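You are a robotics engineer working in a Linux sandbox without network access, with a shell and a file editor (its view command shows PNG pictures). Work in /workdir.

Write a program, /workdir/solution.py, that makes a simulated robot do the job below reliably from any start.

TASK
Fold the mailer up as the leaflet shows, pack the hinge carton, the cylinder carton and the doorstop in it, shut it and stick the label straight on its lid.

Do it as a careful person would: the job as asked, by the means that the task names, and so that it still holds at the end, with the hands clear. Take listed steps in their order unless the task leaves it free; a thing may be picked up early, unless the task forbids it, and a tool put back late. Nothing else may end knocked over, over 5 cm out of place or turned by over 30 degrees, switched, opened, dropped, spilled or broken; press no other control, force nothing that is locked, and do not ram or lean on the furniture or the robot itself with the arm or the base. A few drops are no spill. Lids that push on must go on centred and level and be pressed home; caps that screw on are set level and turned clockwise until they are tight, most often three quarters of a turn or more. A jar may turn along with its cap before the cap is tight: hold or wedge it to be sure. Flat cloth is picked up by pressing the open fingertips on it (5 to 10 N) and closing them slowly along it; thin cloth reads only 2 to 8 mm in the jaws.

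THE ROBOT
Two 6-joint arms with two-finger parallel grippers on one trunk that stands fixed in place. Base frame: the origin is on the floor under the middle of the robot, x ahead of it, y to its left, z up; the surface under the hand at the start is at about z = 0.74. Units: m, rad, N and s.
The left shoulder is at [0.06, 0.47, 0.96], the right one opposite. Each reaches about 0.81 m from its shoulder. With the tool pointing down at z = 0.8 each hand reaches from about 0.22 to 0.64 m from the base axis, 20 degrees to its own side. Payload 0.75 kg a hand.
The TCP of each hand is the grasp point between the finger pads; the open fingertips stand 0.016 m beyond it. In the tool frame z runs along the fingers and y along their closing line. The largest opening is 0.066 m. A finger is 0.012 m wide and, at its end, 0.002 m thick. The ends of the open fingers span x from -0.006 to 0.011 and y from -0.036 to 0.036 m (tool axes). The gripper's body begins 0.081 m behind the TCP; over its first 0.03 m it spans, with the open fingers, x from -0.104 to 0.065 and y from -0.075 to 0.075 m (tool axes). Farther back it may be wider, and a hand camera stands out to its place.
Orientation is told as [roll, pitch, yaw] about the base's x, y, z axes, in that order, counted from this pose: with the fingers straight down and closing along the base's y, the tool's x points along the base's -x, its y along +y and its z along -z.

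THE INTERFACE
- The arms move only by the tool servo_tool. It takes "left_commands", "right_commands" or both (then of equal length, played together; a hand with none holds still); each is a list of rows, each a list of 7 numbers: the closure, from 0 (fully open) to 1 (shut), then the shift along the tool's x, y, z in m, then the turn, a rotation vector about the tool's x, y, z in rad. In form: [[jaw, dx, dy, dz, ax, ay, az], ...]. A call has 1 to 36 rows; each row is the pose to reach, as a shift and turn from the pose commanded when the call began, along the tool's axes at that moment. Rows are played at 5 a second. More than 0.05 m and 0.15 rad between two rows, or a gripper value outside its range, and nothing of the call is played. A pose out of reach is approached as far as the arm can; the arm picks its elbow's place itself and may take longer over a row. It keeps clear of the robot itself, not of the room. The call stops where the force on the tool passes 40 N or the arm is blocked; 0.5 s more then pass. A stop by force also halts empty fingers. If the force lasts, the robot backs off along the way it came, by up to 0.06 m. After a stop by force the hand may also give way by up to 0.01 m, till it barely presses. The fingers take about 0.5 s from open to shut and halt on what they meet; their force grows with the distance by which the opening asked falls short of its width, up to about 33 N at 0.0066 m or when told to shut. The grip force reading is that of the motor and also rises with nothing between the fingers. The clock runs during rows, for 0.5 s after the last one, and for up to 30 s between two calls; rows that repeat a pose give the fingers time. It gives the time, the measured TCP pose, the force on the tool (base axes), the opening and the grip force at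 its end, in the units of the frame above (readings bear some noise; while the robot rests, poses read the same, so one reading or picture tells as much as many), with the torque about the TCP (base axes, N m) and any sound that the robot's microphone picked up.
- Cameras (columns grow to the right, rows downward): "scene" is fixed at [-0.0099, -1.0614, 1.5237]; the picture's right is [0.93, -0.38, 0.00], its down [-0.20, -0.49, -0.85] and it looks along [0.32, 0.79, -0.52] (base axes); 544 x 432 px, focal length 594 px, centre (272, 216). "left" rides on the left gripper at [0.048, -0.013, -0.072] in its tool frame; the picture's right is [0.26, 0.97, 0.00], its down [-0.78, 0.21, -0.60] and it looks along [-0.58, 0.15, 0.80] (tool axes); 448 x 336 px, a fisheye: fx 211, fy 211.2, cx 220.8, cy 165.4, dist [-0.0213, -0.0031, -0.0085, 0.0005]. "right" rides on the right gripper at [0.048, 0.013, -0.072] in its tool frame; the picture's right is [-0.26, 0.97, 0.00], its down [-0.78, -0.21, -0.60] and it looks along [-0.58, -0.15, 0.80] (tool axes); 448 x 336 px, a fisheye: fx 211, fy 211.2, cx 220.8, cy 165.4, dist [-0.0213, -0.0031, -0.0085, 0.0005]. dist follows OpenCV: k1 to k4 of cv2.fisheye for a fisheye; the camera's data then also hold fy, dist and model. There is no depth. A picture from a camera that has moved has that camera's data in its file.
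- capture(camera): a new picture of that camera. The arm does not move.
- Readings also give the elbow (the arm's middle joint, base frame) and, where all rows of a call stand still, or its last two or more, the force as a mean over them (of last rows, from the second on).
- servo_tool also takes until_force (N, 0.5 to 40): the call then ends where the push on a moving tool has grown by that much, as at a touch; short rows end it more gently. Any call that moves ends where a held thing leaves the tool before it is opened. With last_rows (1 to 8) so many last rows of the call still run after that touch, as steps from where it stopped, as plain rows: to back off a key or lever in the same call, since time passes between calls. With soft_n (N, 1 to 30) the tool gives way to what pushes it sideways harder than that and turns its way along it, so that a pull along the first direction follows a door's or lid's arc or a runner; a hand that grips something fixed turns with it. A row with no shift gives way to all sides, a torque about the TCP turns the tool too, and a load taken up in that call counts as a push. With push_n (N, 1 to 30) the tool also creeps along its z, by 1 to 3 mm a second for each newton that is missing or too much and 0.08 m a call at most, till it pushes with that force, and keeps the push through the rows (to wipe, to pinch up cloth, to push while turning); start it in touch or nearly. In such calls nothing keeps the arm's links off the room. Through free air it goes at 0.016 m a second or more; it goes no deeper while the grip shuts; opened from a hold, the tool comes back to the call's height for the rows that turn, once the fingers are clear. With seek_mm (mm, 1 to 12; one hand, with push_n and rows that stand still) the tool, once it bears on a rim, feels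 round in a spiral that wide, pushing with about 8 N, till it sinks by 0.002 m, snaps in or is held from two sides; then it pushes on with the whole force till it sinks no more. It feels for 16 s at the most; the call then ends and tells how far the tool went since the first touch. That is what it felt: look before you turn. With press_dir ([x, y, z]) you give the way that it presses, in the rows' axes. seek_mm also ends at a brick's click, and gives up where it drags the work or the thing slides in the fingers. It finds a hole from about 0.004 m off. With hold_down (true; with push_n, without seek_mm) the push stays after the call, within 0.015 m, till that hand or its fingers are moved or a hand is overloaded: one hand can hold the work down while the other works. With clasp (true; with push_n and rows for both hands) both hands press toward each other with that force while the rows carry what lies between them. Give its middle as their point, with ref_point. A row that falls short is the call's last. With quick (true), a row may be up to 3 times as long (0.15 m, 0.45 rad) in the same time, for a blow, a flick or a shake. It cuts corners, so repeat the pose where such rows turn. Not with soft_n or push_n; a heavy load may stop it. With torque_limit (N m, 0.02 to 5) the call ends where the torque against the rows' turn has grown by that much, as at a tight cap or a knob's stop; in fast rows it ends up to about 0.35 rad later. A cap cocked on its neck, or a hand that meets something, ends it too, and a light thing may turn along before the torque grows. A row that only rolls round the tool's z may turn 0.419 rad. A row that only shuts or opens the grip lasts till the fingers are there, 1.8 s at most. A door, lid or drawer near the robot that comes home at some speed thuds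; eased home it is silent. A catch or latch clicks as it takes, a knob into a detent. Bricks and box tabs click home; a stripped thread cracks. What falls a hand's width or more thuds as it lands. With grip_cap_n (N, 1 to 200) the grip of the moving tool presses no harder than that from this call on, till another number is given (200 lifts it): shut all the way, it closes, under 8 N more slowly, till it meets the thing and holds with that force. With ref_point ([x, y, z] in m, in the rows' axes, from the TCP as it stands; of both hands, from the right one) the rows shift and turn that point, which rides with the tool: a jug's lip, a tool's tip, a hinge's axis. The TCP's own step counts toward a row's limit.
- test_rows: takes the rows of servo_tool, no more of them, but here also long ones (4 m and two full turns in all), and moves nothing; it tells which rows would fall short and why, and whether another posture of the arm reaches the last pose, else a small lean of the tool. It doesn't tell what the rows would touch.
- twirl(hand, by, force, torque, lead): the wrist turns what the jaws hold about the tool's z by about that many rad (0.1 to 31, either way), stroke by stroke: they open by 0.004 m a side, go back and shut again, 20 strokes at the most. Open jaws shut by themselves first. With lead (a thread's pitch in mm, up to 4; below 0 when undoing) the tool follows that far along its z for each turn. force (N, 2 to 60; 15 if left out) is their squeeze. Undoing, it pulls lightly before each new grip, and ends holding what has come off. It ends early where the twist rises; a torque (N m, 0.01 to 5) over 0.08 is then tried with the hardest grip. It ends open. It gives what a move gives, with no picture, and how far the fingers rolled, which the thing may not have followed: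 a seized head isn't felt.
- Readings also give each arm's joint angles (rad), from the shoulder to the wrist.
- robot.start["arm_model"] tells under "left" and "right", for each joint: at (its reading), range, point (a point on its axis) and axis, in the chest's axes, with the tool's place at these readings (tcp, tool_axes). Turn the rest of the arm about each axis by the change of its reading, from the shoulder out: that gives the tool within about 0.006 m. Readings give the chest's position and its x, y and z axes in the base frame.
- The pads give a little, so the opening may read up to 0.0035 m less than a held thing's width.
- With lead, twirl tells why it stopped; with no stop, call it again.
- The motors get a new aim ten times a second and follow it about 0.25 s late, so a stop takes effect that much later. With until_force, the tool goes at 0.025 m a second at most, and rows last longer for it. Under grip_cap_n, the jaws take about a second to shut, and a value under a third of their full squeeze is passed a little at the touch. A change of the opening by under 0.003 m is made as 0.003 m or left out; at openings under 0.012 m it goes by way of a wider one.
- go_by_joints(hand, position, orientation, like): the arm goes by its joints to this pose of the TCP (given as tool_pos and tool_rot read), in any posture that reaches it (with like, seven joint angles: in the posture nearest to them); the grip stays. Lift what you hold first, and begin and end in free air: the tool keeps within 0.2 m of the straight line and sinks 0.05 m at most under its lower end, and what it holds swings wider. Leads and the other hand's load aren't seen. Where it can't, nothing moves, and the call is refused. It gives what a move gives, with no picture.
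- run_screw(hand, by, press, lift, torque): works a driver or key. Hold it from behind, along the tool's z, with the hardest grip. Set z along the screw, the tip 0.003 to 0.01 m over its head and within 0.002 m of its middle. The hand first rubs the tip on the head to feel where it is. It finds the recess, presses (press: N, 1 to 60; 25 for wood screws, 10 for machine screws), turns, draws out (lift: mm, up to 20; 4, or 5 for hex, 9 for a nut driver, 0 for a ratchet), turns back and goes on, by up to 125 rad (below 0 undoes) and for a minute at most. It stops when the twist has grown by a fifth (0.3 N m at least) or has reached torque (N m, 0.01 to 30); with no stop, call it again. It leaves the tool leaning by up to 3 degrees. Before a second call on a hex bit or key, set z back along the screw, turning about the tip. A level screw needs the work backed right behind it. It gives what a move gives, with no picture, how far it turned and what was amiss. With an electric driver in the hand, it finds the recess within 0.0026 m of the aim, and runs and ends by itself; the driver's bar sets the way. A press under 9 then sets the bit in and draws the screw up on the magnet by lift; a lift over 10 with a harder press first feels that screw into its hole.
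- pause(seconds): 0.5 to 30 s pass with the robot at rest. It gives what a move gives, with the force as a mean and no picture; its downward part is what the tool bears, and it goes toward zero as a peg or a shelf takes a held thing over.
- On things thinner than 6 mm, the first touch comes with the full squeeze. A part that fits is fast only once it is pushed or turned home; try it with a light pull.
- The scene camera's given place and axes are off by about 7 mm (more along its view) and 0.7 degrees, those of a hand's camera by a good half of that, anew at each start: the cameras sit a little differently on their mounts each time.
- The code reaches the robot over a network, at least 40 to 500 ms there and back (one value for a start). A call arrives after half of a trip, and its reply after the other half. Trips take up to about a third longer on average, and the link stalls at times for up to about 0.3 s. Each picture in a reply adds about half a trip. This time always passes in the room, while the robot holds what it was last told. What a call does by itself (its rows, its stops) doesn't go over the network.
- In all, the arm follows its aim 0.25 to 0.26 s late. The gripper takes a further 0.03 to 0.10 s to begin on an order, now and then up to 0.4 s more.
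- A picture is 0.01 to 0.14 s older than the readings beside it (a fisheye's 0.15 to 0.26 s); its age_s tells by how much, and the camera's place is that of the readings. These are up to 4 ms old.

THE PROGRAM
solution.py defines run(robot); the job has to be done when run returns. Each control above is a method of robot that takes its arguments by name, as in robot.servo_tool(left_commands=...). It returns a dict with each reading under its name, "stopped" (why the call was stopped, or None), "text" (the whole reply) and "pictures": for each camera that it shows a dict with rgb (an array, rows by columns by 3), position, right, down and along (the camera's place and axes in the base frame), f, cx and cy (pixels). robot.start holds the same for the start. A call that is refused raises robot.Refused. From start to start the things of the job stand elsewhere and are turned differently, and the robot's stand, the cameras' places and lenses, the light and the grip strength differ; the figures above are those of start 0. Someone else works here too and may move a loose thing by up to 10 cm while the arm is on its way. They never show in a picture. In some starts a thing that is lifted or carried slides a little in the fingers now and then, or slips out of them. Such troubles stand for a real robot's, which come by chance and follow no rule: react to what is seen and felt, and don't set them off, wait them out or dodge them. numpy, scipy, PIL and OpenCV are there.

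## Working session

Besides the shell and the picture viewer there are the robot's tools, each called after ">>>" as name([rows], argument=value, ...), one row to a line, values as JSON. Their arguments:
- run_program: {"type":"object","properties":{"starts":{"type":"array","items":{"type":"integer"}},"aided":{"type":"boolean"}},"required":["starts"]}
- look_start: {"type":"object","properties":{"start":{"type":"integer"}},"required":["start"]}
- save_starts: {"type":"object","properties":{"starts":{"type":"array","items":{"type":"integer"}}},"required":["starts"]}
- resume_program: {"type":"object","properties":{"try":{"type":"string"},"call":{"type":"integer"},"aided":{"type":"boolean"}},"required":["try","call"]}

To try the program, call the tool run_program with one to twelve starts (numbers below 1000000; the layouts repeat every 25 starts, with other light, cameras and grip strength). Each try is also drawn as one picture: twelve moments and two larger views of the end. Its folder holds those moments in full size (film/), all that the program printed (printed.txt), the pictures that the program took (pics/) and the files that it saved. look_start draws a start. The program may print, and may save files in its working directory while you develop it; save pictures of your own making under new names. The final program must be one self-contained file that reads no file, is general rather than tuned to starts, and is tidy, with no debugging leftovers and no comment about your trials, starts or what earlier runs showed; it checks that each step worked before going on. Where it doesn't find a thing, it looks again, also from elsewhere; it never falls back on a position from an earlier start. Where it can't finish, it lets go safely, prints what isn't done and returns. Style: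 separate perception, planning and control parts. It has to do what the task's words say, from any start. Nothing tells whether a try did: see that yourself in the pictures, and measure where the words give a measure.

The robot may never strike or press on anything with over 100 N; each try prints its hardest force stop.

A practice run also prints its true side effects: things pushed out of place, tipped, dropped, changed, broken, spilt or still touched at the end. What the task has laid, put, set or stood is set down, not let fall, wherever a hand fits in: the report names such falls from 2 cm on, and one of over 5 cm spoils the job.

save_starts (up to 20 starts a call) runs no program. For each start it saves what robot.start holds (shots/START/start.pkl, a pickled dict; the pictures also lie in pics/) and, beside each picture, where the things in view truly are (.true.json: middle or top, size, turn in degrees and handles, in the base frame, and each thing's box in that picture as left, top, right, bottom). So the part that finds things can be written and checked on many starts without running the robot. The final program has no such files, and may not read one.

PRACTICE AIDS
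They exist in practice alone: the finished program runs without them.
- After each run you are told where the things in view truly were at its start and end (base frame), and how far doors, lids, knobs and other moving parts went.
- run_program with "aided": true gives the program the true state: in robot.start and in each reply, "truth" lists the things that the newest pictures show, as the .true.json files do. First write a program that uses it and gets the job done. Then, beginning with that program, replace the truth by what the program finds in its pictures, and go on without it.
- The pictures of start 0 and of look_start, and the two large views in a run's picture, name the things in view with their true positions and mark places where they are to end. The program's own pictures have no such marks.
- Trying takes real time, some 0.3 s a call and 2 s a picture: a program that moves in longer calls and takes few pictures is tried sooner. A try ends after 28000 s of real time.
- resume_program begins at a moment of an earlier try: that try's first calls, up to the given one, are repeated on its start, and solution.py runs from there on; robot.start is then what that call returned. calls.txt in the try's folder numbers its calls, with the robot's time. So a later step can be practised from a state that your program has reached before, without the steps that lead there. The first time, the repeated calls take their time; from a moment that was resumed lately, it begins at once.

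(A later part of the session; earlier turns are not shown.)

```bash
cd /workdir; sed -n 1,590p src/b_perception.py
```

```text
# ======================================================================================
# Perception
# ======================================================================================

def sample(image, pixels, fill=0.0):
    return map_coordinates(image, [pixels[..., 1], pixels[..., 0]], order=1, cval=fill)


class View:
    """A picture, with the best estimate of where its camera stood."""

    def __init__(self, name, data, joints, grippers):
        self.name, self.joints, self.grippers = name, joints, grippers
        self.lens = Lens(data)
        axes = np.column_stack([data["right"], data["down"], data["along"]])
        self.told = Pose(data["position"], Rotation.from_matrix(axes).as_matrix())
        self.pose = self.told
        self.rgb = np.asarray(data["rgb"], np.float32)
        r, g, b = (gaussian_filter(self.rgb[..., k], 0.6) for k in range(3))
        self.tone, self.blue = r - 0.65 * g, b
        self.bright = np.maximum(np.maximum(r, g), b)
        self.redness, self.yellowness = (r - g) / (r + g + 8), (g - b) / (g + b + 8)
        self.card = ((self.redness > -0.04) & (self.redness < 0.25) & (r > 45)
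                     & (self.redness + self.yellowness > 0.13))
        self.table = (self.redness < -0.08) & (self.yellowness > -0.1) & (self.yellowness < 0.2)
        self.table_yellowness = np.median(np.r_[self.yellowness[self.table], 0.03])
        lit = np.clip(np.median(np.r_[self.bright[self.table], 130]) * 1.1, 120, 215)
        self.white = (np.abs(self.redness) < 0.06) & (np.abs(self.yellowness) < 0.09) & (self.bright > lit)
        self.cream = ((np.abs(self.redness) < 0.045) & (np.abs(self.redness + self.yellowness - 0.08) < 0.09)
                      & (self.bright > lit))
        self.hidden = self.covered = self.bright < 16

    def project(self, points):
        return self.lens.project(self.pose.inverse()(points))

    def rays(self, pixels):
        return self.lens.rays(pixels) @ self.pose.R.T

    def at_height(self, pixels, z):
        rays = self.rays(pixels)
        return self.pose.p + rays * (z - self.pose.p[2]) / np.minimum(rays[..., 2:], -1e-3)

    def hide_grippers(self, tips):
        """Mask what the grippers cover, given the poses of their fingertips."""
        cover = np.zeros(self.tone.shape, np.uint8)
        for hand, tip in tips.items():
            parts = gripper_parts(self.grippers[hand])
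            for part in parts[:4] if hand == self.name else parts:
                points = self.pose.inverse()(tip(part))
                if hand != self.name and points[:, 2].min() < 0.01:
                    continue
                shares = np.linspace(0, 1, 5)[:, None, None, None]
                points = (points[:, None] * shares + points[None] * (1 - shares)).reshape(-1, 3)
                pixels = self.lens.project(points[points[:, 2] > -0.01]).clip(-2000, 2000)
                if len(pixels) > 2:
                    cv2.fillConvexPoly(cover, cv2.convexHull(pixels.astype(np.int32)), 1)
        cover = cv2.dilate(cover, np.ones((9, 9))) > 0
        grey = (np.abs(self.redness) < 0.07) & (np.abs(self.redness + self.yellowness) < 0.12)
        body = (grey & (self.bright < 110)) | (self.bright < 16)
        body |= cover & ~self.table & ((self.bright < 85) | ~self.card)
        body = cv2.morphologyEx(body.astype(np.uint8), cv2.MORPH_OPEN, np.ones((4, 4)))
        self.hidden = cv2.dilate(body, np.ones((3, 3))) > 0
        self.covered = self.hidden & (cover | (self.bright < 16))

    def seen(self, pixels):
        return sample(self.hidden.astype(np.float32), pixels, 1.0) < 0.2

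    def overlap(self, shapes):
        """How many pixels within some shapes show card, less those that show something else."""
        inside = (fill(self, shapes, 3) > 0) & ~self.hidden[::3, ::3]
        return 9.0 * (np.count_nonzero(inside & self.card[::3, ::3])
                      - np.count_nonzero(inside & (self.table[::3, ::3] | self.white[::3, ::3])))


class Rim:
    """Points spaced along the outlines of all panels and slots of the flat blank."""

    STEP = 5 * MM

    def __init__(self):
        names, points, outward = [], [], []
        for name, panel in PANELS.items():
            corners = panel.corners
            lines = list(zip(corners, np.roll(corners, -1, 0)))
            if name == "floor":
                for sx in (1, -1):
                    for sy in (1, -1):
                        a, b, c, d = (np.array([sx * x, sy * y, 0]) * MM + EZ * CARD / 2
                                      for x, y in ((20, 93), (45, 93), (45, 98), (20, 98)))
                        lines += [(b, a), (a, d), (c, b)] if sx * sy > 0 else [(a, b), (d, a), (b, c)]
            for a, b in lines:
                count = max(1, int(np.linalg.norm(b - a) / self.STEP))
                for share in (np.arange(count) + 0.5) / count:
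                    point = a + (b - a) * share
                    notch = point[0] < -0.124 and abs(point[1]) < 0.014
                    tab = abs(point[1]) > 0.232 and 0.017 < abs(point[0]) < 0.046
                    if not notch and not tab:
                        names.append(name)
                        points.append(point)
                        outward.append(np.cross(unit(b - a), EZ))
        self.row = np.array([list(PANELS).index(name) for name in names])
        self.points, self.outward = np.array(points), np.array(outward)
        self.moved_by = np.array([[hinge in carried_by(name) for hinge in HINGES] for name in names])
        self.slot = (self.row == 0) & (np.abs(self.points[:, 0]) < 0.05) & (np.abs(self.points[:, 1]) < 0.1)


RIM = Rim()


class Edges:
    """The edges that a mailer of a given shape would show in a view."""

    def __init__(self, mailer, view, only=None):
        eye = view.pose.p
        index = np.arange(len(RIM.row)) if only is None else np.flatnonzero(only)
        row = RIM.row[index]
        Rs = np.array([frame.R for frame in (mailer.frame[name] for name in PANELS)])
        ps = np.array([mailer.frame[name].p for name in PANELS])
        normal = Rs[row, :, 2]
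        points = np.einsum("nij,nj->ni", Rs[row], RIM.points[index]) + ps[row]
        outward = np.einsum("nij,nj->ni", Rs[row], RIM.outward[index])
        facing = (unit(eye - points) * normal).sum(1)
        points = points + normal * np.sign(facing)[:, None] * CARD / 2
        pixels = view.project(points)
        along = unit(view.project(points + np.cross(normal, outward) * 1e-4) - pixels)
        across = np.column_stack([-along[:, 1], along[:, 0]])
        across *= np.sign(((view.project(points + outward * 1e-4) - pixels) * across).sum(1))[:, None]
        keep = view.seen(pixels) & (np.abs(facing) > 0.15)
        index, row, points, pixels, across, normal = (
            v[keep] for v in (index, row, points, pixels, across, normal))
        depth = np.linalg.norm(points - eye, axis=1)
        own = np.arange(len(PANELS))[:, None] == row
        inside = np.where(own, np.inf, mailer.cast(eye, view.rays(pixels - across * 1.0)))
        beyond = np.where(own, np.inf, mailer.cast(eye, view.rays(pixels + across * 3.0)))
        behind, neighbour = beyond.min(0), Rs[beyond.argmin(0), :, 2]
        outline = np.isinf(behind)
        flush = (np.abs((neighbour * normal).sum(1)) > 0.85) & (np.abs(behind - depth) < 0.02)
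        keep = (inside.min(0) > depth - 0.002) & (outline | (~flush & (behind > depth - 0.006)))
        keep &= ~(RIM.slot[index] & ~outline)
        self.index, self.points, self.pixels, self.across, self.outline = (
            v[keep] for v in (index, points, pixels, across, outline))

    def strength(self, view, offsets):
        """How much each place across each edge looks like that edge, from 0 to 1."""
        places = self.pixels[:, None] + offsets[None, :, None] * self.across[:, None]
        step = self.across[:, None]
        near, far = sample(view.tone, places - step * 0.7), sample(view.tone, places + step * 0.7)
        level = sample(view.tone, places - step * 2).clip(0) + 25
        against_table = (near - far).clip(0) / level * 3
        against_room = np.abs(sample(view.blue, places - step * 0.7) - sample(view.blue, places + step * 0.7)) / level
        against_card = np.abs(near - far) / ((near + far).clip(0) / 2 + 25) * 5
        card, table = view.card.astype(np.float32), view.table.astype(np.float32)
        from_card = sample(card, places - step * 2)
        to_card = np.minimum(sample(card, places + step * 2.5), sample(card, places + step * 5))
        to_table = np.maximum(sample(table, places + step * 2.5), sample(table, places + step * 5))
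        outer = (1 - to_card) * (against_table * (0.5 + 0.5 * to_table) + against_room * 1.5 * (1 - to_table))
        value = np.where(RIM.slot[self.index, None], against_table, np.where(self.outline[:, None], outer, against_card * to_card))
        value *= from_card * view.seen(places + step * 2) * view.seen(places - step * 2)
        return value / (1 + value)

    def search(self, view, reach):
        """The offset of the likeliest true edge from each expected one, and a weight for it."""
        offsets = np.arange(-np.ceil(reach.max()) - 1, np.ceil(reach.max()) + 1.01, 0.5)
        value = self.strength(view, offsets)
        mid, before, after = value[:, 1:-1], value[:, :-2], value[:, 2:]
        peak = (mid >= before) & (mid > after) & (np.abs(offsets[1:-1]) <= reach[:, None])
        best = (peak * mid * np.exp(-(offsets[1:-1] / reach[:, None]) ** 2)).argmax(1)
        rows = np.arange(len(best))
        a, b, c = before[rows, best], mid[rows, best], after[rows, best]
        offset = offsets[1:-1][best] + 0.25 * (a - c) / np.minimum(a - 2 * b + c, -1e-6)
        weight = peak[rows, best] * ((b - 0.2) / 0.25).clip(0, 1) * np.where(self.outline, 1.0, 0.5)
        return offset, weight

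    def slopes(self, mailer, view):
        """How the edges move in the picture with the mailer's place, its creases and the camera."""
        moves = [view.project(self.points + axis * 1e-5) - self.pixels for axis in np.eye(3)]
        pull = np.column_stack([(move * self.across).sum(1) for move in moves]) / 1e-5
        columns = [pull[:, :2], np.cross(self.points - mailer.base.p, pull)[:, 2:]]
        for k, name in enumerate(HINGES):
            pivot, axis = mailer.hinge(name)
            columns.append((np.cross(self.points - pivot, pull) @ axis * RIM.moved_by[self.index, k])[:, None])
        return np.hstack(columns + [-pull, -np.cross(self.points - view.pose.p, pull)])


def top_view(view, image, corner, size, cell, z):
    """An image of a view as seen from above: rows run along x, columns along y."""
    x, y = np.meshgrid(*(corner[k] + np.arange(size[k]) * cell for k in (0, 1)), indexing="ij")
    points = np.stack([x, y, np.full_like(x, z)], -1)
    pixels = view.project(points)
    ahead = (points - view.pose.p) @ view.pose.R[:, 2] > 0.02
    return sample(image.astype(np.float32), pixels) * ahead


class Plan:
    """What several views show of one level, seen from above."""

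    CELL, CORNER, SIZE = 4 * MM, np.array([-0.25, -0.85]), (330, 426)

    def __init__(self, views, evidence, z=TABLE_Z):
        self.votes = sum(top_view(view, evidence(view), self.CORNER, self.SIZE, self.CELL, z) for view in views)

    def at(self, points):
        return sample(self.votes, ((points[..., :2] - self.CORNER) / self.CELL)[..., ::-1])

    def match(self, outlines, band, yaws, allowed):
        """The place (x, y, yaw) where a shape fits best, and the share of it that fits.
        `band` is how far to each side of its edge counts; `allowed(x, y)` limits the search."""
        reach = int(band / self.CELL)
        half = int(np.linalg.norm(np.vstack(outlines)[:, :2], axis=1).max() / self.CELL) + reach + 1
        brush, votes = np.ones((2 * reach + 1,) * 2), self.votes.clip(-1, 1).astype(np.float32)
        best = (None, -np.inf)
        for yaw in yaws:
            shape = np.zeros((2 * half + 1,) * 2, np.uint8)
            for outline in outlines:
                cells = (outline @ turn(EZ * yaw).T)[:, 1::-1] / self.CELL + half
                cv2.fillConvexPoly(shape, np.round(cells * 8).astype(np.int32), 1, shift=3)
            edge = cv2.dilate(shape, brush) - cv2.erode(shape, brush)
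            pattern = ((2.0 * shape - 1) * edge + 0.3 * shape).astype(np.float32)
            score = cv2.matchTemplate(votes, pattern, cv2.TM_CCORR) / np.abs(pattern).sum()
            xs, ys = (self.CORNER[k] + (np.arange(score.shape[k]) + half) * self.CELL for k in (0, 1))
            score = np.where(allowed(xs[:, None], ys[None]), score, -1.0)
            i, j = np.unravel_index(score.argmax(), score.shape)
            if score[i, j] > best[1]:
                best = (np.array([xs[i], ys[j], yaw]), score[i, j])
        return best


def within(point, radius):
    return lambda x, y: np.hypot(x - point[0], y - point[1]) < radius


def match_blank(views, yaws, allowed):
    plan = Plan(views, lambda view: (view.card * 1.0 - view.table) * ~view.hidden)
    return plan.match([panel.corners for panel in PANELS.values()], 0.028, yaws, allowed)


def climb(score, middle, spread, rounds=8, count=50):
    """The best values near `middle`, by drawing ever closer round the best tries so far."""
    random = np.random.default_rng(0)
    tries, scores = np.array([middle], float), np.array([score(middle)])
    for _ in range(rounds):
        fresh = middle + random.standard_normal((count, len(middle))) * spread
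        tries, scores = np.vstack([tries, fresh]), np.r_[scores, [score(values) for values in fresh]]
        order = np.argsort(-scores)[:8]
        tries, scores = tries[order], scores[order]
        middle, spread = tries[:4].mean(0), np.maximum(tries.std(0) * 1.2, spread * 0.45)
    return tries[0]


def rectangle(x, y, z=0):
    return block(x, y, (z,))[[0, 1, 3, 2]]


def fill(view, shapes, step=1):
    """The pixels that some convex shapes cover, in a picture thinned to every `step`-th pixel."""
    mask = np.zeros(view.tone[::step, ::step].shape, np.uint8)
    for points in shapes:
        pixels = np.round(view.project(points).clip(-3000, 3000) / step * 16).astype(np.int32)
        cv2.fillConvexPoly(mask, cv2.convexHull(pixels), 1, shift=4)
    return mask


class Thing:
    """A loose thing with a white or printed top, known by its size (mm) and its colour."""

    def __init__(self, name, size, colour, level=0.0, taper=None):
        self.name, self.size, self.colour, self.level = name, np.array(size) * MM, colour, level
        self.round, self.place = taper is not None, None
        x, y, z = np.array(size) / (2, 2, 1)
        if self.round:
            ring = np.array([turn(EZ * a) @ EX for a in np.arange(16) * np.pi / 8]) * x * MM
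            self.foot, top = ring, ring * taper
        else:
            self.foot = top = rectangle((-x, x), (-y, y))
        self.points = np.vstack([self.foot, top + EZ * z * MM])

    @property
    def pose(self):
        return on_table(*self.place).shifted(EZ * self.level)
< truncated lines 280-286 >
...s if cv2.contourArea(line) < 15000], -1, 1, cv2.FILLED)
        return np.where(paper > 0, 1.0, -1.0 * ~view.covered).astype(np.float32)

    def find(self, views, allowed):
        """Search the views; return the share of the thing that fits at the best place."""
        z = TABLE_Z + self.level + self.size[2]
        colour = Plan(views, lambda view: COLOURS[self.colour](view) - 0.5 * view.table, z)
        colour.votes = gaussian_filter(colour.votes.clip(0, 1), 5)

        def likely(x, y):
            return allowed(x, y) & (colour.at(np.stack(np.broadcast_arrays(x, y), -1)) > 0.03)

        yaws = [0.0] if self.round else np.arange(-90, 90, 10) * DEG
        place, share = Plan(views, self.evidence, z).match([self.foot], 0.012, yaws, likely)
        return self.fit(views, place) if share > 0 else 0.0

    def match(self, views, plane, place):
        """The place (x, y, yaw) in a plane where the outline fits the views best, and the share of it that fits."""
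        rim = self.points + unit(self.points * (1, 1, 0)) * 8 * MM
        centre = (plane @ in_plane(*place)).p

        def remoteness(view):
            way = view.pose.p - centre
            return np.linalg.norm(way) * (4 + 1 / max(way @ plane.R[:, 2], 0.01))

        views = [view for view in views if sample(1.0 - view.covered, view.project(centre[None]))[0] > 0.5]
        views = sorted(views, key=remoteness)[:3]
        images = [self.evidence(view) for view in views]

        def share(place):
            pose, total, area = plane @ in_plane(*place), 0.0, 1.0
            for view, image in zip(views, images):
                inner, outer = fill(view, [pose(self.points)]), fill(view, [pose(rim)])
                for mask, weight in ((inner, 2), (outer, -1)):
                    total += weight * cv2.mean(image, mask)[0] * cv2.countNonZero(mask)
                area += (0.85 * cv2.mean(np.abs(image), outer)[0] + 0.15) * cv2.countNonZero(outer)
            return total / area

        place = climb(share, place, np.array([5 * MM, 5 * MM, 0 if self.round else 7 * DEG]), 7, 30)
        return place, share(place)

    def fit(self, views, place):
        """Match the outline from a rough place; keep the result if enough of it fits."""
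        place, share = self.match(views, Pose(EZ * (TABLE_Z + self.level)), place)
        if share > 0.5:
            self.place = place
        return share


COLOURS = {"blue": lambda view: ((view.yellowness < view.table_yellowness - 0.09) & (view.redness < -0.04)
                                 & (view.bright > 40) & ~view.covered),
           "yellow": lambda view: (view.yellowness - 1.5 * np.abs(view.redness) > 0.24) & (view.bright > 90),
           "red": lambda view: (view.redness > 0.27) & (view.yellowness < 0.25) & (view.bright > 60),
           "white": lambda view: view.white}

LEAFLET_FOOT = rectangle((0, 24), (-212, 212))


def find_leaflet(views):
    """Where the leaflet's lower edge meets the table (x, y, yaw), and the share of it that fits."""
    plan = Plan(views, lambda view: view.white * 1.0 - 2 * view.table)
    plan.votes = np.where(plan.votes < -1, -1.0, plan.votes.clip(0, 1))
    return plan.match([LEAFLET_FOOT], 0.02, np.arange(-24, 25, 1.5) * DEG,
                      lambda x, y: (x > 0.5) & (x < 0.9) & (np.abs(y) < 0.4))


class TableTop:
    """The part of the table that some views show."""

    def __init__(self, views):
        green = Plan(views, lambda view: (view.table * 1.0 - 0.5) * ~view.hidden).votes > 0.4
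        _, pieces = cv2.connectedComponents(cv2.morphologyEx(green.astype(np.uint8), cv2.MORPH_OPEN, np.ones((7, 7))))
        sizes = np.r_[0, np.bincount(pieces.ravel())[1:]]
        self.sides = ConvexHull(np.argwhere(sizes[pieces] > sizes.max() / 5) * Plan.CELL + Plan.CORNER).equations

    def depth(self, points):
        """How far points lie from the table's edge."""
        return -(points[:, :2] @ self.sides[:, :2].T + self.sides[:, 2]).max(1)


class Estimator:
    """A Kalman filter over the mailer's shape and the errors of the arms' and cameras' readings."""

    SHAPE = 3 + len(HINGES)
    ARM_SPREAD = np.r_[np.array([1, 0.8, 0.8, 2.5, 2.5, 2.5]) * DEG,       # joint offsets
                       np.array([2, 2, 5]) * MM,                            # the arm's foot
                       np.array([1, 1, 3]) * MM,                            # the gripper on the wrist
                       np.full(3, 3 * MM), np.full(3, 0.35 * DEG)]          # the camera on the gripper
    SCENE_SPREAD = np.r_[np.full(3, 8 * MM), np.full(3, 0.7 * DEG)]
    JITTER = np.r_[np.full(3, 0.8 * MM), np.full(3, 0.2 * DEG)]
    # Silhouettes of the open fingers as (x, z) in mm from the TCP: the camera's side, the far side.
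    FINGERS = ([(28, -34), (10, 15.7), (0, 15.9), (-1.9, -39.7)],
               [(21.7, -22.4), (9.6, 16), (0.2, 16), (-9, -22)])

    def __init__(self, kinematics):
        self.kinematics = kinematics
        n, m = self.SHAPE, len(self.ARM_SPREAD)
        self.part = {"left": slice(n, n + m), "right": slice(n + m, n + 2 * m),
                     "scene": slice(n + 2 * m, n + 2 * m + 6)}
        spread = np.r_[0.03, 0.03, 0.1, np.full(len(HINGES), 1e-3),
                       self.ARM_SPREAD, self.ARM_SPREAD, self.SCENE_SPREAD]
        self.x, self.P = np.zeros(len(spread)), np.diag(spread ** 2)

    @staticmethod
    def shape(x):
        return Mailer(x[:3], zip(HINGES, x[3:]))

    @property
    def mailer(self):
        return self.shape(self.x)

    def _index(self, name):
        return 3 + HINGES.index(name)

    def doubt(self, name):
        """The standard deviation of a crease's angle, in degrees."""
        k = self._index(name)
        return np.sqrt(self.P[k, k]) / DEG

    def _reset(self, k, value, spread):
        self.P[k, :] = self.P[:, k] = 0
        self.x[k], self.P[k, k] = value, spread ** 2

    def expect(self, angles, spread):
        """Take creases to be at about these angles, give or take `spread` (degrees)."""
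        for name, angle in angles.items():
            self._reset(self._index(name), angle * DEG, spread * DEG)

    def expect_place(self, place, shift, spin):
        for k, spread in enumerate((shift, shift, spin)):
            self._reset(k, place[k], spread)

    def loosen(self, shift=0.0, spin=0.0, creases=None):
        """Allow for the mailer having slid, and for creases having moved (by degrees)."""
        self.P[[0, 1, 2], [0, 1, 2]] += np.array([shift, shift, spin]) ** 2
        for name, spread in (creases or {}).items():
            self.P[self._index(name), self._index(name)] += (spread * DEG) ** 2

    def fix_calibration(self):
        self.P[self.SHAPE:, :] = self.P[:, self.SHAPE:] = 0

    def raise_arm(self, hand, by):
        """Correct the height of a hand's fingertips, leaving its camera where it was."""
        e = self.x[self.part[hand]]
        e[11] -= by
        e[14] += by

    def tool(self, hand, q):
        """Where the TCP truly is at these joint readings."""
        e = self.x[self.part[hand]]
        return self.kinematics[hand].forward(q + e[:6]).shifted(e[6:9]) @ Pose(e[9:12])

    def tip(self, hand, q):
        return self.tool(hand, q) @ Pose(TIP)

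    def joints_for(self, hand, tip, near=None):
        """The joint readings at which the fingertips truly take a pose, or None."""
        e = self.x[self.part[hand]]
        goal = tip.shifted(-e[6:9]) @ Pose(-TIP - e[9:12])
        q = self.kinematics[hand].inverse(goal, None if near is None else near + e[:6])
        return None if q is None else q - e[:6]

    def postures(self, hand, p, R):
        """As joints_for, for arrays of fingertip poses, whether in reach or not."""
        e = self.x[self.part[hand]]
        return self.kinematics[hand].postures(p - e[6:9] - R @ (TIP + e[9:12]), R) - e[:6]

    def _mount(self, view):
        """A hand camera's pose on its gripper."""
        e = self.x[self.part[view.name]]
        told = self.kinematics[view.name].forward(view.joints[view.name]).inverse() @ view.told
        return Pose(told.p + e[12:15], turn(e[15:18]) @ told.R)

    def place(self, view):
        """Set a view's camera pose; return how that pose depends on the state."""
        part = self.part[view.name]
        e, slopes = self.x[part], np.zeros((6, len(self.x)))
        if view.name == "scene":
            view.pose = Pose(view.told.p + e[:3], turn(e[3:]) @ view.told.R)
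            slopes[:, part] = np.eye(6)
        else:
            q = view.joints[view.name]
            tool = self.tool(view.name, q)
            view.pose = tool @ self._mount(view)
            joints = self.kinematics[view.name].jacobian(q + e[:6], view.pose.p - e[6:9])
            both = np.kron(np.eye(2), tool.R)
            slopes[:, part] = np.hstack([joints, np.eye(6)[:, :3], both[:, :3], both])
        view.hide_grippers({hand: self.tip(hand, view.joints[hand]) for hand in HANDS})
        return slopes

    def fit_fingers(self, views):
        """Find how a hand camera sits on its mount, from its pictures of the open fingers."""
        view = views[0]
        image = gaussian_filter(np.max([v.rgb.max(2) for v in views], 0).clip(0, 130), 0.6)
        shifts = np.mgrid[-22:22.1:0.5, -22:22.1:0.5].reshape(2, -1).T
        for outline, side in zip(self.FINGERS, (-SIDE[view.name], SIDE[view.name])):
            mount = self._mount(view)
            corners = np.array([(x, side * 32.7, z) for x, z in outline]) * MM
            pixels = view.lens.project(mount.inverse()(corners))
            points, normals = [], []
            for a, b in zip(pixels[:-1], pixels[1:]):
                length, along = np.linalg.norm(b - a), unit(b - a)
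                normal = np.array([-along[1], along[0]])
                normal *= np.sign(normal @ (a + b - pixels[0] - pixels[-1]))
                for point in a + np.arange(1.5, length - 1, 1.5)[:, None] * along:
                    if np.linalg.norm(point - pixels[1]) < 35:
                        points.append(point)
                        normals.append(normal)
            places, normals = shifts[:, None] + np.array(points), np.array(normals) * 0.7
            shift = shifts[(sample(image, places + normals) - sample(image, places - normals)).mean(1).argmax()]
            end = corners[1:3].mean(0)
            H, first = np.zeros((2, len(self.x))), self.part[view.name].start + 12
            for k, d in enumerate(np.eye(6) * 1e-5):
                moved = Pose(mount.p + d[:3], turn(d[3:]) @ mount.R)
                H[:, first + k] = (view.lens.project(moved.inverse()(end))
                                   - view.lens.project(mount.inverse()(end))) / 1e-5
            gain = self.P @ H.T @ np.linalg.inv(H @ self.P @ H.T + np.eye(2) * 0.6 ** 2)
            self.x, self.P = self.x + gain @ shift, self.P - gain @ H @ self.P

    def observe(self, view, start=None):
        """Fit the mailer to a view. Return the share of its expected outline that was found.
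        `start` is a first guess of the camera's error, as a shift and a turn."""
        n = self.SHAPE
        A = np.vstack([np.eye(len(self.x))[:n], self.place(view)])
        S = A @ self.P @ A.T + np.diag(np.r_[np.full(n, 1e-10), self.JITTER ** 2])
        prior, camera = np.linalg.inv(S), view.pose
        z, fitted = np.zeros(n + 6), S
        if start is not None:
            z[n:] = start
        for loose in (1.0, 0.6, 0.35, 0.2, 0.1, 0.0, 0.0):
            mailer = self.shape(self.x[:n] + z[:n])
            view.pose = Pose(camera.p + z[n:n + 3], turn(z[n + 3:]) @ camera.R)
            edges = Edges(mailer, view)
            if len(edges.index) < 12:
                view.pose = camera
                return 0.0
            J = edges.slopes(mailer, view)
            spread = np.sqrt(((J @ (S * loose ** 2 + fitted * (loose < 1))) * J).sum(1))
            reach = (2.5 * spread + 2.5).clip(0, 8 + 24 * loose)
            offset, weight = edges.search(view, reach)
            scale, step = np.maximum(reach / 4, 0.8), np.zeros(n + 6)
            for _ in range(6):
                miss = offset - J @ step
                w = weight / (1 + (miss / scale / 1.5) ** 2) ** 2 / (2.5 * scale) ** 2
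                fitted = np.linalg.inv(J.T @ (J * w[:, None]) + prior)
                step = fitted @ (J.T @ (w * offset) - prior @ z)
            z = z + step
        self.edges, self.found = edges, (weight > 0.2) & (np.abs(miss) < 1.6)
        share = self.found[edges.outline].sum() / (edges.outline.sum() + 5)
        if share > 0.4:
            gain = self.P @ A.T @ prior
            self.x, self.P = self.x + gain @ z, self.P - gain @ (S - fitted) @ gain.T
        else:
            view.pose = camera
        return share

    def search(self, views, shift, spin):
        """Find the mailer afresh by its silhouette, when it may have moved too far for `observe`."""
        shape = Mailer((0, 0, 0), self.mailer.angle)
        outlines = [outline - EZ * TABLE_Z for outline in shape.outlines()]

        def overlap(place):
            base = on_table(*place)
            return sum(view.overlap([base(outline) for outline in outlines]) for view in views)

        self.expect_place(climb(overlap, self.x[:3], np.array([shift, shift, spin]), 8, 36), 6 * MM, 2 * DEG)

    def scan(self, views, name, angles):
        """Try a crease at several angles (degrees), and keep the one that the views bear out best."""
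        def likeness(angle):
            mailer, total = self.mailer.folded({name: angle}), 0.0
            for view in views:
                edges = Edges(mailer, view, RIM.moved_by[:, HINGES.index(name)])
                total += (edges.strength(view, np.arange(-2.5, 2.6, 0.5)).max(1) - 0.3).sum()
                total += view.overlap(mailer.outlines()) / 60
            return total

        self.expect({name: max(angles, key=likeness)}, 4)

    def refit(self, views, doubtful, loose, reach):
        """Fit the mailer anew after it has been handled, and may have slid by up to `reach`. `doubtful` lists the
        angles that some creases may have; `loose` names those that may have given a little. Return the share found."""
        self.search(views, reach, reach * 6)
        self.loosen(creases={**dict.fromkeys(loose, 6), **dict.fromkeys(doubtful, 12)})
        for view in views:
            self.observe(view)
        for name, angles in doubtful.items():
            self.scan(views, name, angles)
        self.loosen(0.003, DEG, dict.fromkeys(loose, 3))
        return np.mean([self.observe(view) for view in views])

    def observe_flat(self, view):
        """As observe, for the flat blank and a camera whose pose may still be far off."""
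        self.place(view)
        x, y, yaw = self.x[:3]
        seen, _ = match_blank([view], yaw + np.arange(-10, 11, 2.5) * DEG, within((x, y), 0.06))
        fix = on_table(x, y, yaw) @ on_table(*seen).inverse()
        return self.observe(view, np.r_[fix(view.pose.p) - view.pose.p, rotvec(fix.R)])
```

```bash
cd /workdir; sed -n 278,288p src/b_perception.py; cat runs/075_start111/log.txt | head -40; ls runs/075_start111/pics | head -30; cat dev/mosaic.py dev/things.py dev/labfind.py dev/surveys.py
```

```text
    def pose(self):
        return on_table(*self.place).shifted(EZ * self.level)

    def evidence(self, view):
        """For each pixel: 1 if it could be this thing's, -1 if not, 0 if a gripper covers it."""
        own = COLOURS[self.colour](view)
        paper = cv2.morphologyEx((own | view.white | view.cream).astype(np.uint8), cv2.MORPH_CLOSE, np.ones((7, 7)))
        outlines, _ = cv2.findContours(paper, cv2.RETR_EXTERNAL, cv2.CHAIN_APPROX_SIMPLE)
        cv2.drawContours(paper, [line for line in outlines if cv2.contourArea(line) < 15000], -1, 1, cv2.FILLED)
        return np.where(paper > 0, 1.0, -1.0 * ~view.covered).astype(np.float32)

== 0 find everything call 0 t=0 real 0
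  fit hinge carton 0.90 [319. 233.   8.] d[ 1.  1. -0.] z0.749 t0
  fit cylinder carton 0.59 [315. 563. -74.] d[-35. 227. -70.] z0.75 t0
  fit doorstop 0.91 [445. 149.   0.] d[3. 0. 0.] z0.75 t0
  fit label 0.15 None
== 0 find everything AGAIN call 21 t=33 real 49
  fit hinge carton 0.89 [318. 233.   7.] d[ 0.  1. -1.] z0.749 t0
  fit cylinder carton 0.65 [350. 336. -24.] d[ -0.  -0. -20.] z0.75 t0
  fit doorstop 0.91 [445. 150.   0.] d[3. 1. 0.] z0.75 t0
  fit label 0.44 None
== 0 find everything AGAIN call 42 t=71 real 81
  fit hinge carton 0.88 [318. 233.   8.] d[0. 1. 0.] z0.749 t0
  fit cylinder carton 0.76 [351. 337.  -2.] d[1. 1. 2.] z0.75 t0
  fit doorstop 0.92 [445. 150.   0.] d[3. 1. 0.] z0.75 t0
  fit label 0.09 None
== end FAILED at find everything call 63 t=108 real 110
000_left.json
000_left.png
000_right.json
000_right.png
000_scene.json
000_scene.png
002_left.json
002_left.png
003_right.json
003_right.png
006_left.json
006_left.png
007_right.json
007_right.png
009_left.json
009_left.png
010_right.json
010_right.png
013_left.json
013_left.png
014_right.json
014_right.png
016_left.json
016_left.png
017_right.json
017_right.png
021_left.json
021_left.png
022_right.json
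022_right.png
import sys; sys.path.insert(0,'dev')
from cam import *; from kin0 import *
L=pickle.load(open('runs/005_start21/log.pkl','rb'))
C=[r['pictures'][a] for k,a,r in L if k=='cap']
a=np.radians(5); c0=np.array([.353,-.014,.743]); ex=np.array([np.cos(a),np.sin(a),0]); ey=np.array([-np.sin(a),np.cos(a),0])
ims=[plane(C[i],c0+ex*.33+ey*.27,-ey*.0005,-ex*.0005,1080,960)[:,:,::-1] for i in (0,27)]
cv2.imwrite('tmp/a.png',np.hstack(ims))
import sys; sys.path.insert(0,'/workdir/dev')
from job import *
import surveys, job as J
J.log=lambda *a,**k:None
for s in surveys.S:
    j=surveys.load(s); T=surveys.truth(s); out=[]
    for t in Worker(surveys.Fake(s)).things:
        sh=t.find(j.views,lambda x,y:(x>.15)&(x<.8)&(y>-.1)&(y<.7))
        out.append(f"{sh:.2f} "+(str(np.round(np.r_[t.place[:2]*1e3-np.array(T[t.name]['centre'][:2])*1e3,wrap(t.place[2]-T[t.name]['yaw']*DEG,np.pi)/DEG*(not t.round)])) if t.place is not None and t.name in T else '-'))
    print(s,*out)
for f in sorted(glob.glob('/workdir/runs/070*/fit_*.pkl')):
    views,t,place=pickle.load(open(f,'rb')); print(f[17:-4].replace('start','').replace('/fit',''),t.name[:3],'%.2f'%fit0(t,views,place),end='; ')
import sys; sys.path.insert(0,'/workdir/dev')
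from job import *
import surveys, job as J
J.log=lambda *a,**k:None
for s in surveys.S:
    j=surveys.load(s); T=surveys.truth(s); t=Worker(surveys.Fake(s)).label
    sh=t.find(j.views,lambda x, y: (x > 0.2) & (x < 0.75) & (y > -0.65) & (y < -0.08))
    print(s,f"{sh:.2f} "+(str(np.round(np.r_[t.place[:2]*1e3-np.array(T[t.name]['centre'][:2])*1e3,wrap(t.place[2]-(T[t.name]['yaw']+90)*DEG,np.pi)/DEG])) if t.place is not None else '-'),end='; ')
print()
for f in sorted(glob.glob('/workdir/runs/07*/label_*.pkl')):
    views,t,plane,p=pickle.load(open(f,'rb')); q,r=match0(t,views,plane,np.zeros(3) if abs(plane.R[2,2])<.99 else np.array([0,-.02,0])); print(f[14:],np.round(p*[1e3,1e3,57.3],1),np.round(q*[1e3,1e3,57.3],1),'%.2f'%r)
for f in sorted(glob.glob('/workdir/runs/07*/fit_*.pkl')):
    views,t,place=pickle.load(open(f,'rb'))
    if t.name=='label': a=t.place.copy(); print(f[14:],'%.2f'%fit0(t,views,place),np.round((t.place-a)*[1e3,1e3,57.3],1))
import sys; sys.path.insert(0,'/workdir/dev')
from layouts import *
def load(s,run='068'):
    job,_=pickle.load(open(f'/workdir/runs/{run}_start{s}/ck_survey.pkl','rb'))
    for k in job.rig.estimator.kinematics.values(): k.upright=k.chain(np.zeros(6))
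    for v in job.views: job.rig.estimator.place(v)
    return job
S=[0,1,2,3,5,8,10,14,16,17,22,23]
```

```bash
cd /workdir; python3 -c "
import cv2,numpy as np
fs=['000_scene','002_left','003_right','006_left','007_right','009_left']
ims=[cv2.resize(cv2.imread(f'runs/075_start111/pics/{f}.png'),(448,336)) for f in fs]
cv2.imwrite('/tmp/o.png',np.vstack([np.hstack(ims[:3]),np.hstack(ims[3:])]))"
```

```text
(no output)
```

View /tmp/o.png

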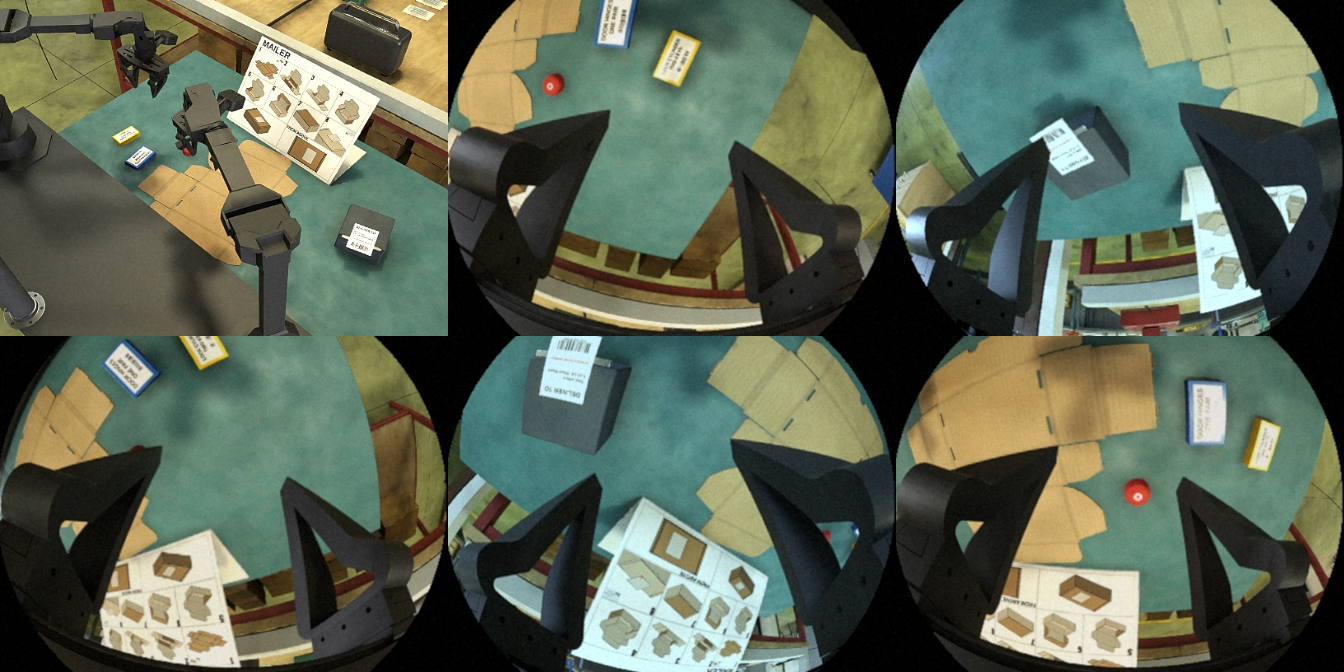

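>>> save_starts(starts=[200,201,202,203,204,205,206,207,208,209,210,211,212,213,214,215,216,217,218,219])

```text
shots/200: start.pkl, pics/000_scene.true.json, pics/000_right.true.json, pics/000_left.true.json
shots/201: start.pkl, pics/000_scene.true.json, pics/000_right.true.json, pics/000_left.true.json
shots/202: start.pkl, pics/000_scene.true.json, pics/000_right.true.json, pics/000_left.true.json
shots/203: start.pkl, pics/000_scene.true.json, pics/000_right.true.json, pics/000_left.true.json
shots/204: start.pkl, pics/000_scene.true.json, pics/000_right.true.json, pics/000_left.true.json
shots/205: start.pkl, pics/000_scene.true.json, pics/000_right.true.json, pics/000_left.true.json
shots/206: start.pkl, pics/000_scene.true.json, pics/000_right.true.json, pics/000_left.true.json
shots/207: start.pkl, pics/000_scene.true.json, pics/000_right.true.json, pics/000_left.true.json
shots/208: start.pkl, pics/000_scene.true.json, pics/000_right.true.json, pics/000_left.true.json
shots/209: start.pkl, pics/000_scene.true.json, pics/000_right.true.json, pics/000_left.true.json
shots/210: start.pkl, pics/000_scene.true.json, pics/000_right.true.json, pics/000_left.true.json
shots/211: start.pkl, pics/000_scene.true.json, pics/000_right.true.json, pics/000_left.true.json
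shots/212: start.pkl, pics/000_scene.true.json, pics/000_right.true.json, pics/000_left.true.json
shots/213: start.pkl, pics/000_scene.true.json, pics/000_right.true.json, pics/000_left.true.json
shots/214: start.pkl, pics/000_scene.true.json, pics/000_right.true.json, pics/000_left.true.json
shots/215: start.pkl, pics/000_scene.true.json, pics/000_right.true.json, pics/000_left.true.json
shots/216: start.pkl, pics/000_scene.true.json, pics/000_right.true.json, pics/000_left.true.json
shots/217: start.pkl, pics/000_scene.true.json, pics/000_right.true.json, pics/000_left.true.json
shots/218: start.pkl, pics/000_scene.true.json, pics/000_right.true.json, pics/000_left.true.json
shots/219: start.pkl, pics/000_scene.true.json, pics/000_right.true.json, pics/000_left.true.json
```

>>> save_starts(starts=[220,221,222,223,224,225,226,227,228,229,230,231,232,233,234,235,236,237,238,239])

```text
shots/220: start.pkl, pics/000_scene.true.json, pics/000_right.true.json, pics/000_left.true.json
shots/221: start.pkl, pics/000_scene.true.json, pics/000_right.true.json, pics/000_left.true.json
shots/222: start.pkl, pics/000_scene.true.json, pics/000_right.true.json, pics/000_left.true.json
shots/223: start.pkl, pics/000_scene.true.json, pics/000_right.true.json, pics/000_left.true.json
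shots/224: start.pkl, pics/000_scene.true.json, pics/000_right.true.json, pics/000_left.true.json
shots/225: start.pkl, pics/000_scene.true.json, pics/000_right.true.json, pics/000_left.true.json
shots/226: start.pkl, pics/000_scene.true.json, pics/000_right.true.json, pics/000_left.true.json
shots/227: start.pkl, pics/000_scene.true.json, pics/000_right.true.json, pics/000_left.true.json
shots/228: start.pkl, pics/000_scene.true.json, pics/000_right.true.json, pics/000_left.true.json
shots/229: start.pkl, pics/000_scene.true.json, pics/000_right.true.json, pics/000_left.true.json
shots/230: start.pkl, pics/000_scene.true.json, pics/000_right.true.json, pics/000_left.true.json
shots/231: start.pkl, pics/000_scene.true.json, pics/000_right.true.json, pics/000_left.true.json
shots/232: start.pkl, pics/000_scene.true.json, pics/000_right.true.json, pics/000_left.true.json
shots/233: start.pkl, pics/000_scene.true.json, pics/000_right.true.json, pics/000_left.true.json
shots/234: start.pkl, pics/000_scene.true.json, pics/000_right.true.json, pics/000_left.true.json
shots/235: start.pkl, pics/000_scene.true.json, pics/000_right.true.json, pics/000_left.true.json
shots/236: start.pkl, pics/000_scene.true.json, pics/000_right.true.json, pics/000_left.true.json
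shots/237: start.pkl, pics/000_scene.true.json, pics/000_right.true.json, pics/000_left.true.json
shots/238: start.pkl, pics/000_scene.true.json, pics/000_right.true.json, pics/000_left.true.json
shots/239: start.pkl, pics/000_scene.true.json, pics/000_right.true.json, pics/000_left.true.json
```

```bash
cd /workdir; python3 -c "
import cv2,numpy as np
rows=[]
for a in range(200,240,4):
    rows.append(np.hstack([cv2.resize(cv2.imread(f'shots/{s}/pics/000_{c}.png'),(168,126),interpolation=cv2.INTER_AREA) for s in range(a,a+4) for c in ('left','right')]))
cv2.imwrite('/tmp/o.png',np.vstack(rows))"; ls shots | wc -l; cat dev/harness.py | head -120
```

```text
65
import re
import sys, os, glob, pickle, time, types
import numpy as np, cv2
def build():
    return ''.join(open(f).read() for f in sorted(glob.glob('/workdir/src/[a-z]_*.py')))
sol=types.ModuleType('sol'); sys.modules['sol']=sol
for f in sorted(glob.glob('/workdir/src/[a-z]_*.py')): exec(compile(open(f).read(),f,'exec'),sol.__dict__)
from sol import *
np.set_printoptions(precision=1,suppress=True,linewidth=170)
def draw(view,mailer=None,S=1.5):
    im=cv2.resize(view.rgb.astype(np.uint8)[:,:,::-1],None,fx=S,fy=S,interpolation=cv2.INTER_CUBIC)
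    if mailer is not None:
        E=Edges(mailer,view)
        if len(E.index):
          off,w=E.search(view,np.full(len(E.index),2.5)); ok=(w>.2)&(abs(off)<1.6)
          for p,o,k in zip((E.pixels+.5)*S-.5,E.outline,ok): cv2.circle(im,(int(round(p[0])),int(round(p[1]))),1,((0,255,0) if o else (255,255,0)) if k else ((0,0,255) if o else (255,0,255)),-1)
    return im if view.name=='scene' else im[::-1,::-1].copy()
def grid(ims,n):
    h=max(i.shape[0] for i in ims); w=max(i.shape[1] for i in ims)
    ims=[np.pad(i,((0,h-i.shape[0]),(0,w-i.shape[1]),(0,0))) for i in ims]; ims+=[ims[0]*0]*(-len(ims)%n)
    return np.vstack([np.hstack(ims[r:r+n]) for r in range(0,len(ims),n)])
def short(n): return n.replace('mailer ','').replace(' wall','').replace('lid wing','wing').replace(' flap','')
class Logged:
    def __init__(s,robot,n=0): s._r=robot; s.n=n; s.start=robot.start; s.Refused=robot.Refused; s.truth={}; s.fresh={}; s.time=0; s._note(robot.start)
    def _note(s,r):
        s.time=r.get('time_s',s.time)
        t=r.get('truth')
        if t and r.get('pictures'):
            for x in (t['things'] if isinstance(t,dict) else t): s.truth[short(x['name'])]=x; s.fresh[short(x['name'])]=x
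    def __getattr__(s,k):
        if k.startswith('_'): raise AttributeError(k)
        f=getattr(s._r,k)
        def g(**kw):
            try: r=f(**kw)
            finally: s.n+=1
            s._note(r)
            for l in r['text'].splitlines():
                if not (re.match(r'(left|right)_[a-z_ ]+:|chest |time_s',l) or 'allow a turn' in l or 'stops so far' in l or l=='taken'): print(f'  [{s.n}]',l[:300])
            return r
        return g
    def angles(s):
        f,s.fresh=s.fresh,{}
        m=f.get('mailer')
        for w,sg in(('back',1),('front',-1)):
            e=f.get('left '+w+' ear') or f.get('right '+w+' ear')
            if m and e and w not in f and abs(e['now'])<8:
                d=turn(-EZ*(m['yaw']+90)*DEG)@(np.array(e['centre'])-m['centre']); a=np.arctan2(d[2],sg*d[0]-.0615)/DEG
                if abs(a)>4: f[w+'~']={'now':a}
        return (f"mailer {m['centre']} {m['yaw']+90} t{m['tilt']} " if m else '')+' '.join(f"{k.replace('right ','R').replace('left ','L')}={v['now']:.0f}" for k,v in f.items() if 'now' in v and abs(v['now'])>.6)
def save(obj,rig,name):
    r=rig.robot; rig.robot=None; pickle.dump((obj,r.n),open(f'ck_{name}.pkl','wb')); rig.robot=r; print(f'CHECKPOINT {name} call {r.n} t={r.time}')
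def restore(robot,run,name):
    obj,n=pickle.load(open(glob.glob(f'/workdir/runs/{run}*/ck_{name}.pkl')[0],'rb'))
    rig=obj if isinstance(obj,Rig) else obj.rig
    for a in rig.arms.values(): a.__dict__.setdefault('trim',np.zeros(6))
    rig.robot=Logged(robot,n); return obj
SHOTS=[]
def shot(rig,label,names=('left','right','scene'),overlay=False):
    vs=[]
    for n in names:
        v=rig.look(n); vs.append(v); im=draw(v,rig.estimator.mailer if overlay else None,1 if n!='scene' else .8235)[:336]
        cv2.putText(im,label,(5,20),0,.6,(0,255,255),2); SHOTS.append(im)
    print(label,'|',rig.robot.angles(),'|',*[f'{h[0]}:{rig.estimator.mailer.base.inverse()(rig.tip(h).p)*1e3} Fz{rig.arms[h].force[2]:.0f} o{rig.arms[h].opening*1e3:.1f}' for h in HANDS])
    pickle.dump((vs,rig.estimator,dict(rig.robot.truth)),open(f'shot_{len(SHOTS):03d}.pkl','wb'))
    cv2.imwrite('shots.png',grid(SHOTS[-24:],4))
    return vs
class X:
    """experiment helper: holds are for the left hand in the mailer frame"""
    def __init__(s,rig): s.rig=rig; s.est=rig.estimator
    @property
    def B(s): return s.est.mailer.base
    def W(s,h,k): return k.sided(h).moved(s.B)
    def at(s,h,f=0): t=s.rig.tip(h); return s.B.inverse()(t((0,f*SIDE[h]*t.opening/2,0)))*1e3
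    def go(s,h,keys,**kw):
        r=s.rig.move({h:[s.W(h,k) for k in keys]},**kw)
        if r: raise SystemExit('STOP '+r)
    def to(s,h,k,z=0,world=False,loaded=False):
        g=k if world else s.W(h,k); A=s.rig.arms; o=OTHER[h]; t=time.process_time()
        ob=Obstacles([s.est.mailer.cloud(),arm_cloud(s.est,o,A[o].q,A[o].opening),box_cloud(on_table(.493,-.383,6*DEG)(block((-65,60),(-62,62),(0,76))))],loaded)
        q=s.est.joints_for(h,g)
        if q is None: raise SystemExit('NOIK')
        for m in (.022,.012,.005):
            r=find_route(s.est,h,A[h].q,q,A[h].opening if loaded else g.opening,ob,m)
            if r: break
        if m<.02 or time.process_time()-t>1: print('route',m,r and len(r),round(time.process_time()-t,1))
        r=s.rig.follow({h:r},{h:g.opening})
        if r: raise SystemExit('STOP '+r)
    def prise(s,h,F,fwd=0,top=45,J=66):
        near,touch,rock=F.prise(fwd,top,J); s.to(h,near[0]); s.go(h,near[1:]); s.go(h,touch,speed=.02,touching=True)
        s.push(h,[rock[0].opened(J*MM)],11,speed=.05); s.rig.grip(h,closure(J*MM-.01),grip_cap_n=3)
        s.push(h,[k.opened(J*MM-.01) for k in rock[1:]],11,spin=.5); s.ang('prise top')
        s.go(h,[rock[-1].opened(.066).backed(.03),rock[-1].opened(.066).shifted(EZ*.08)],grip_cap_n=200); s.ang('prised')
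    def push(s,h,keys,n,**kw):
        r=s.rig.move({h:[s.rig.pressing(h,s.W(h,k),n) for k in keys]},touching=True,**kw)
        if r: raise SystemExit('STOP '+r)
    def shot(s,label,names=('left','right','scene'),**kw): return shot(s.rig,label,names,**kw)
    def ang(s,label=''):
        s.rig.robot.capture(camera='scene'); print(label,s.rig.robot.angles())
    def see(s,h,exp={},spread=8,slide=.003,flat=False):
        s.est.expect(exp,spread); s.est.loosen(slide,min(slide*8,.06)); v=s.rig.look(h); sh=(s.est.observe_flat if flat else s.est.observe)(v); m=s.est.mailer
        print(f'see {h} {sh:.2f} {m.place*[1e3,1e3,57.3]}',' '.join(f'{k}={m.degrees(k):.1f}~{s.est.doubt(k):.1f}' for k in HINGES if abs(m.degrees(k))>.6 or k in exp),'| TRUE',s.rig.robot.angles())
        im=draw(v,m,1); SHOTS.append(im); cv2.imwrite('shots.png',grid(SHOTS[-24:],4)); pickle.dump(([v],s.est,dict(s.rig.robot.truth)),open(f'shot_{len(SHOTS):03d}.pkl','wb'))
def brief():
    a0=Logged.angles; Logged.angles=lambda s:' '.join(w for w in a0(s).replace(' ear','ear').split(' ') if not any(k in w for k in('top','outer','inner','ear','front')))
    def see(s,h,exp={},spread=8,slide=.003):
        s.est.expect(exp,spread); s.est.loosen(slide,min(slide*8,.06)); v=s.rig.look(h); sh=s.est.observe(v); m=s.est.mailer
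        print(f'see {h} {sh:.2f} {m.place*[1e3,1e3,57.3]}',' '.join(f'{k}={m.degrees(k):.1f}~{s.est.doubt(k):.1f}' for k in exp),'| TRUE',s.rig.robot.angles())
        im=draw(v,m,1); SHOTS.append(im); pickle.dump(([v],s.est,dict(s.rig.robot.truth)),open(f'shot_{len(SHOTS):03d}.pkl','wb'))
    X.see=see
# ---- compact pickles of views
def _vget(s): return dict(name=s.name,joints=s.joints,grippers=s.grippers,lens=s.lens,told=s.told,pose=s.pose,rgb=s.rgb.astype(np.uint8),hidden=np.packbits(s.hidden),covered=np.packbits(s.covered),truth=getattr(s,'truth',None))
def _vset(s,d):
    if 'tone' in d: d=dict(d,hidden=np.packbits(d['hidden']))
    L=d['lens']; t=d['told']
    s.__init__(d['name'],dict(f=1,cx=0,cy=0,right=t.R[:,0],down=t.R[:,1],along=t.R[:,2],position=t.p,rgb=d['rgb']),d['joints'],d['grippers'])
    s.lens=L; s.pose=d['pose']; s.truth=d.get('truth'); s.hidden=np.unpackbits(d['hidden'])[:s.tone.size].reshape(s.tone.shape)>0
    if 'covered' in d: s.covered=np.unpackbits(d['covered'])[:s.tone.size].reshape(s.tone.shape)>0
View.__getstate__=_vget; View.__setstate__=_vset
```

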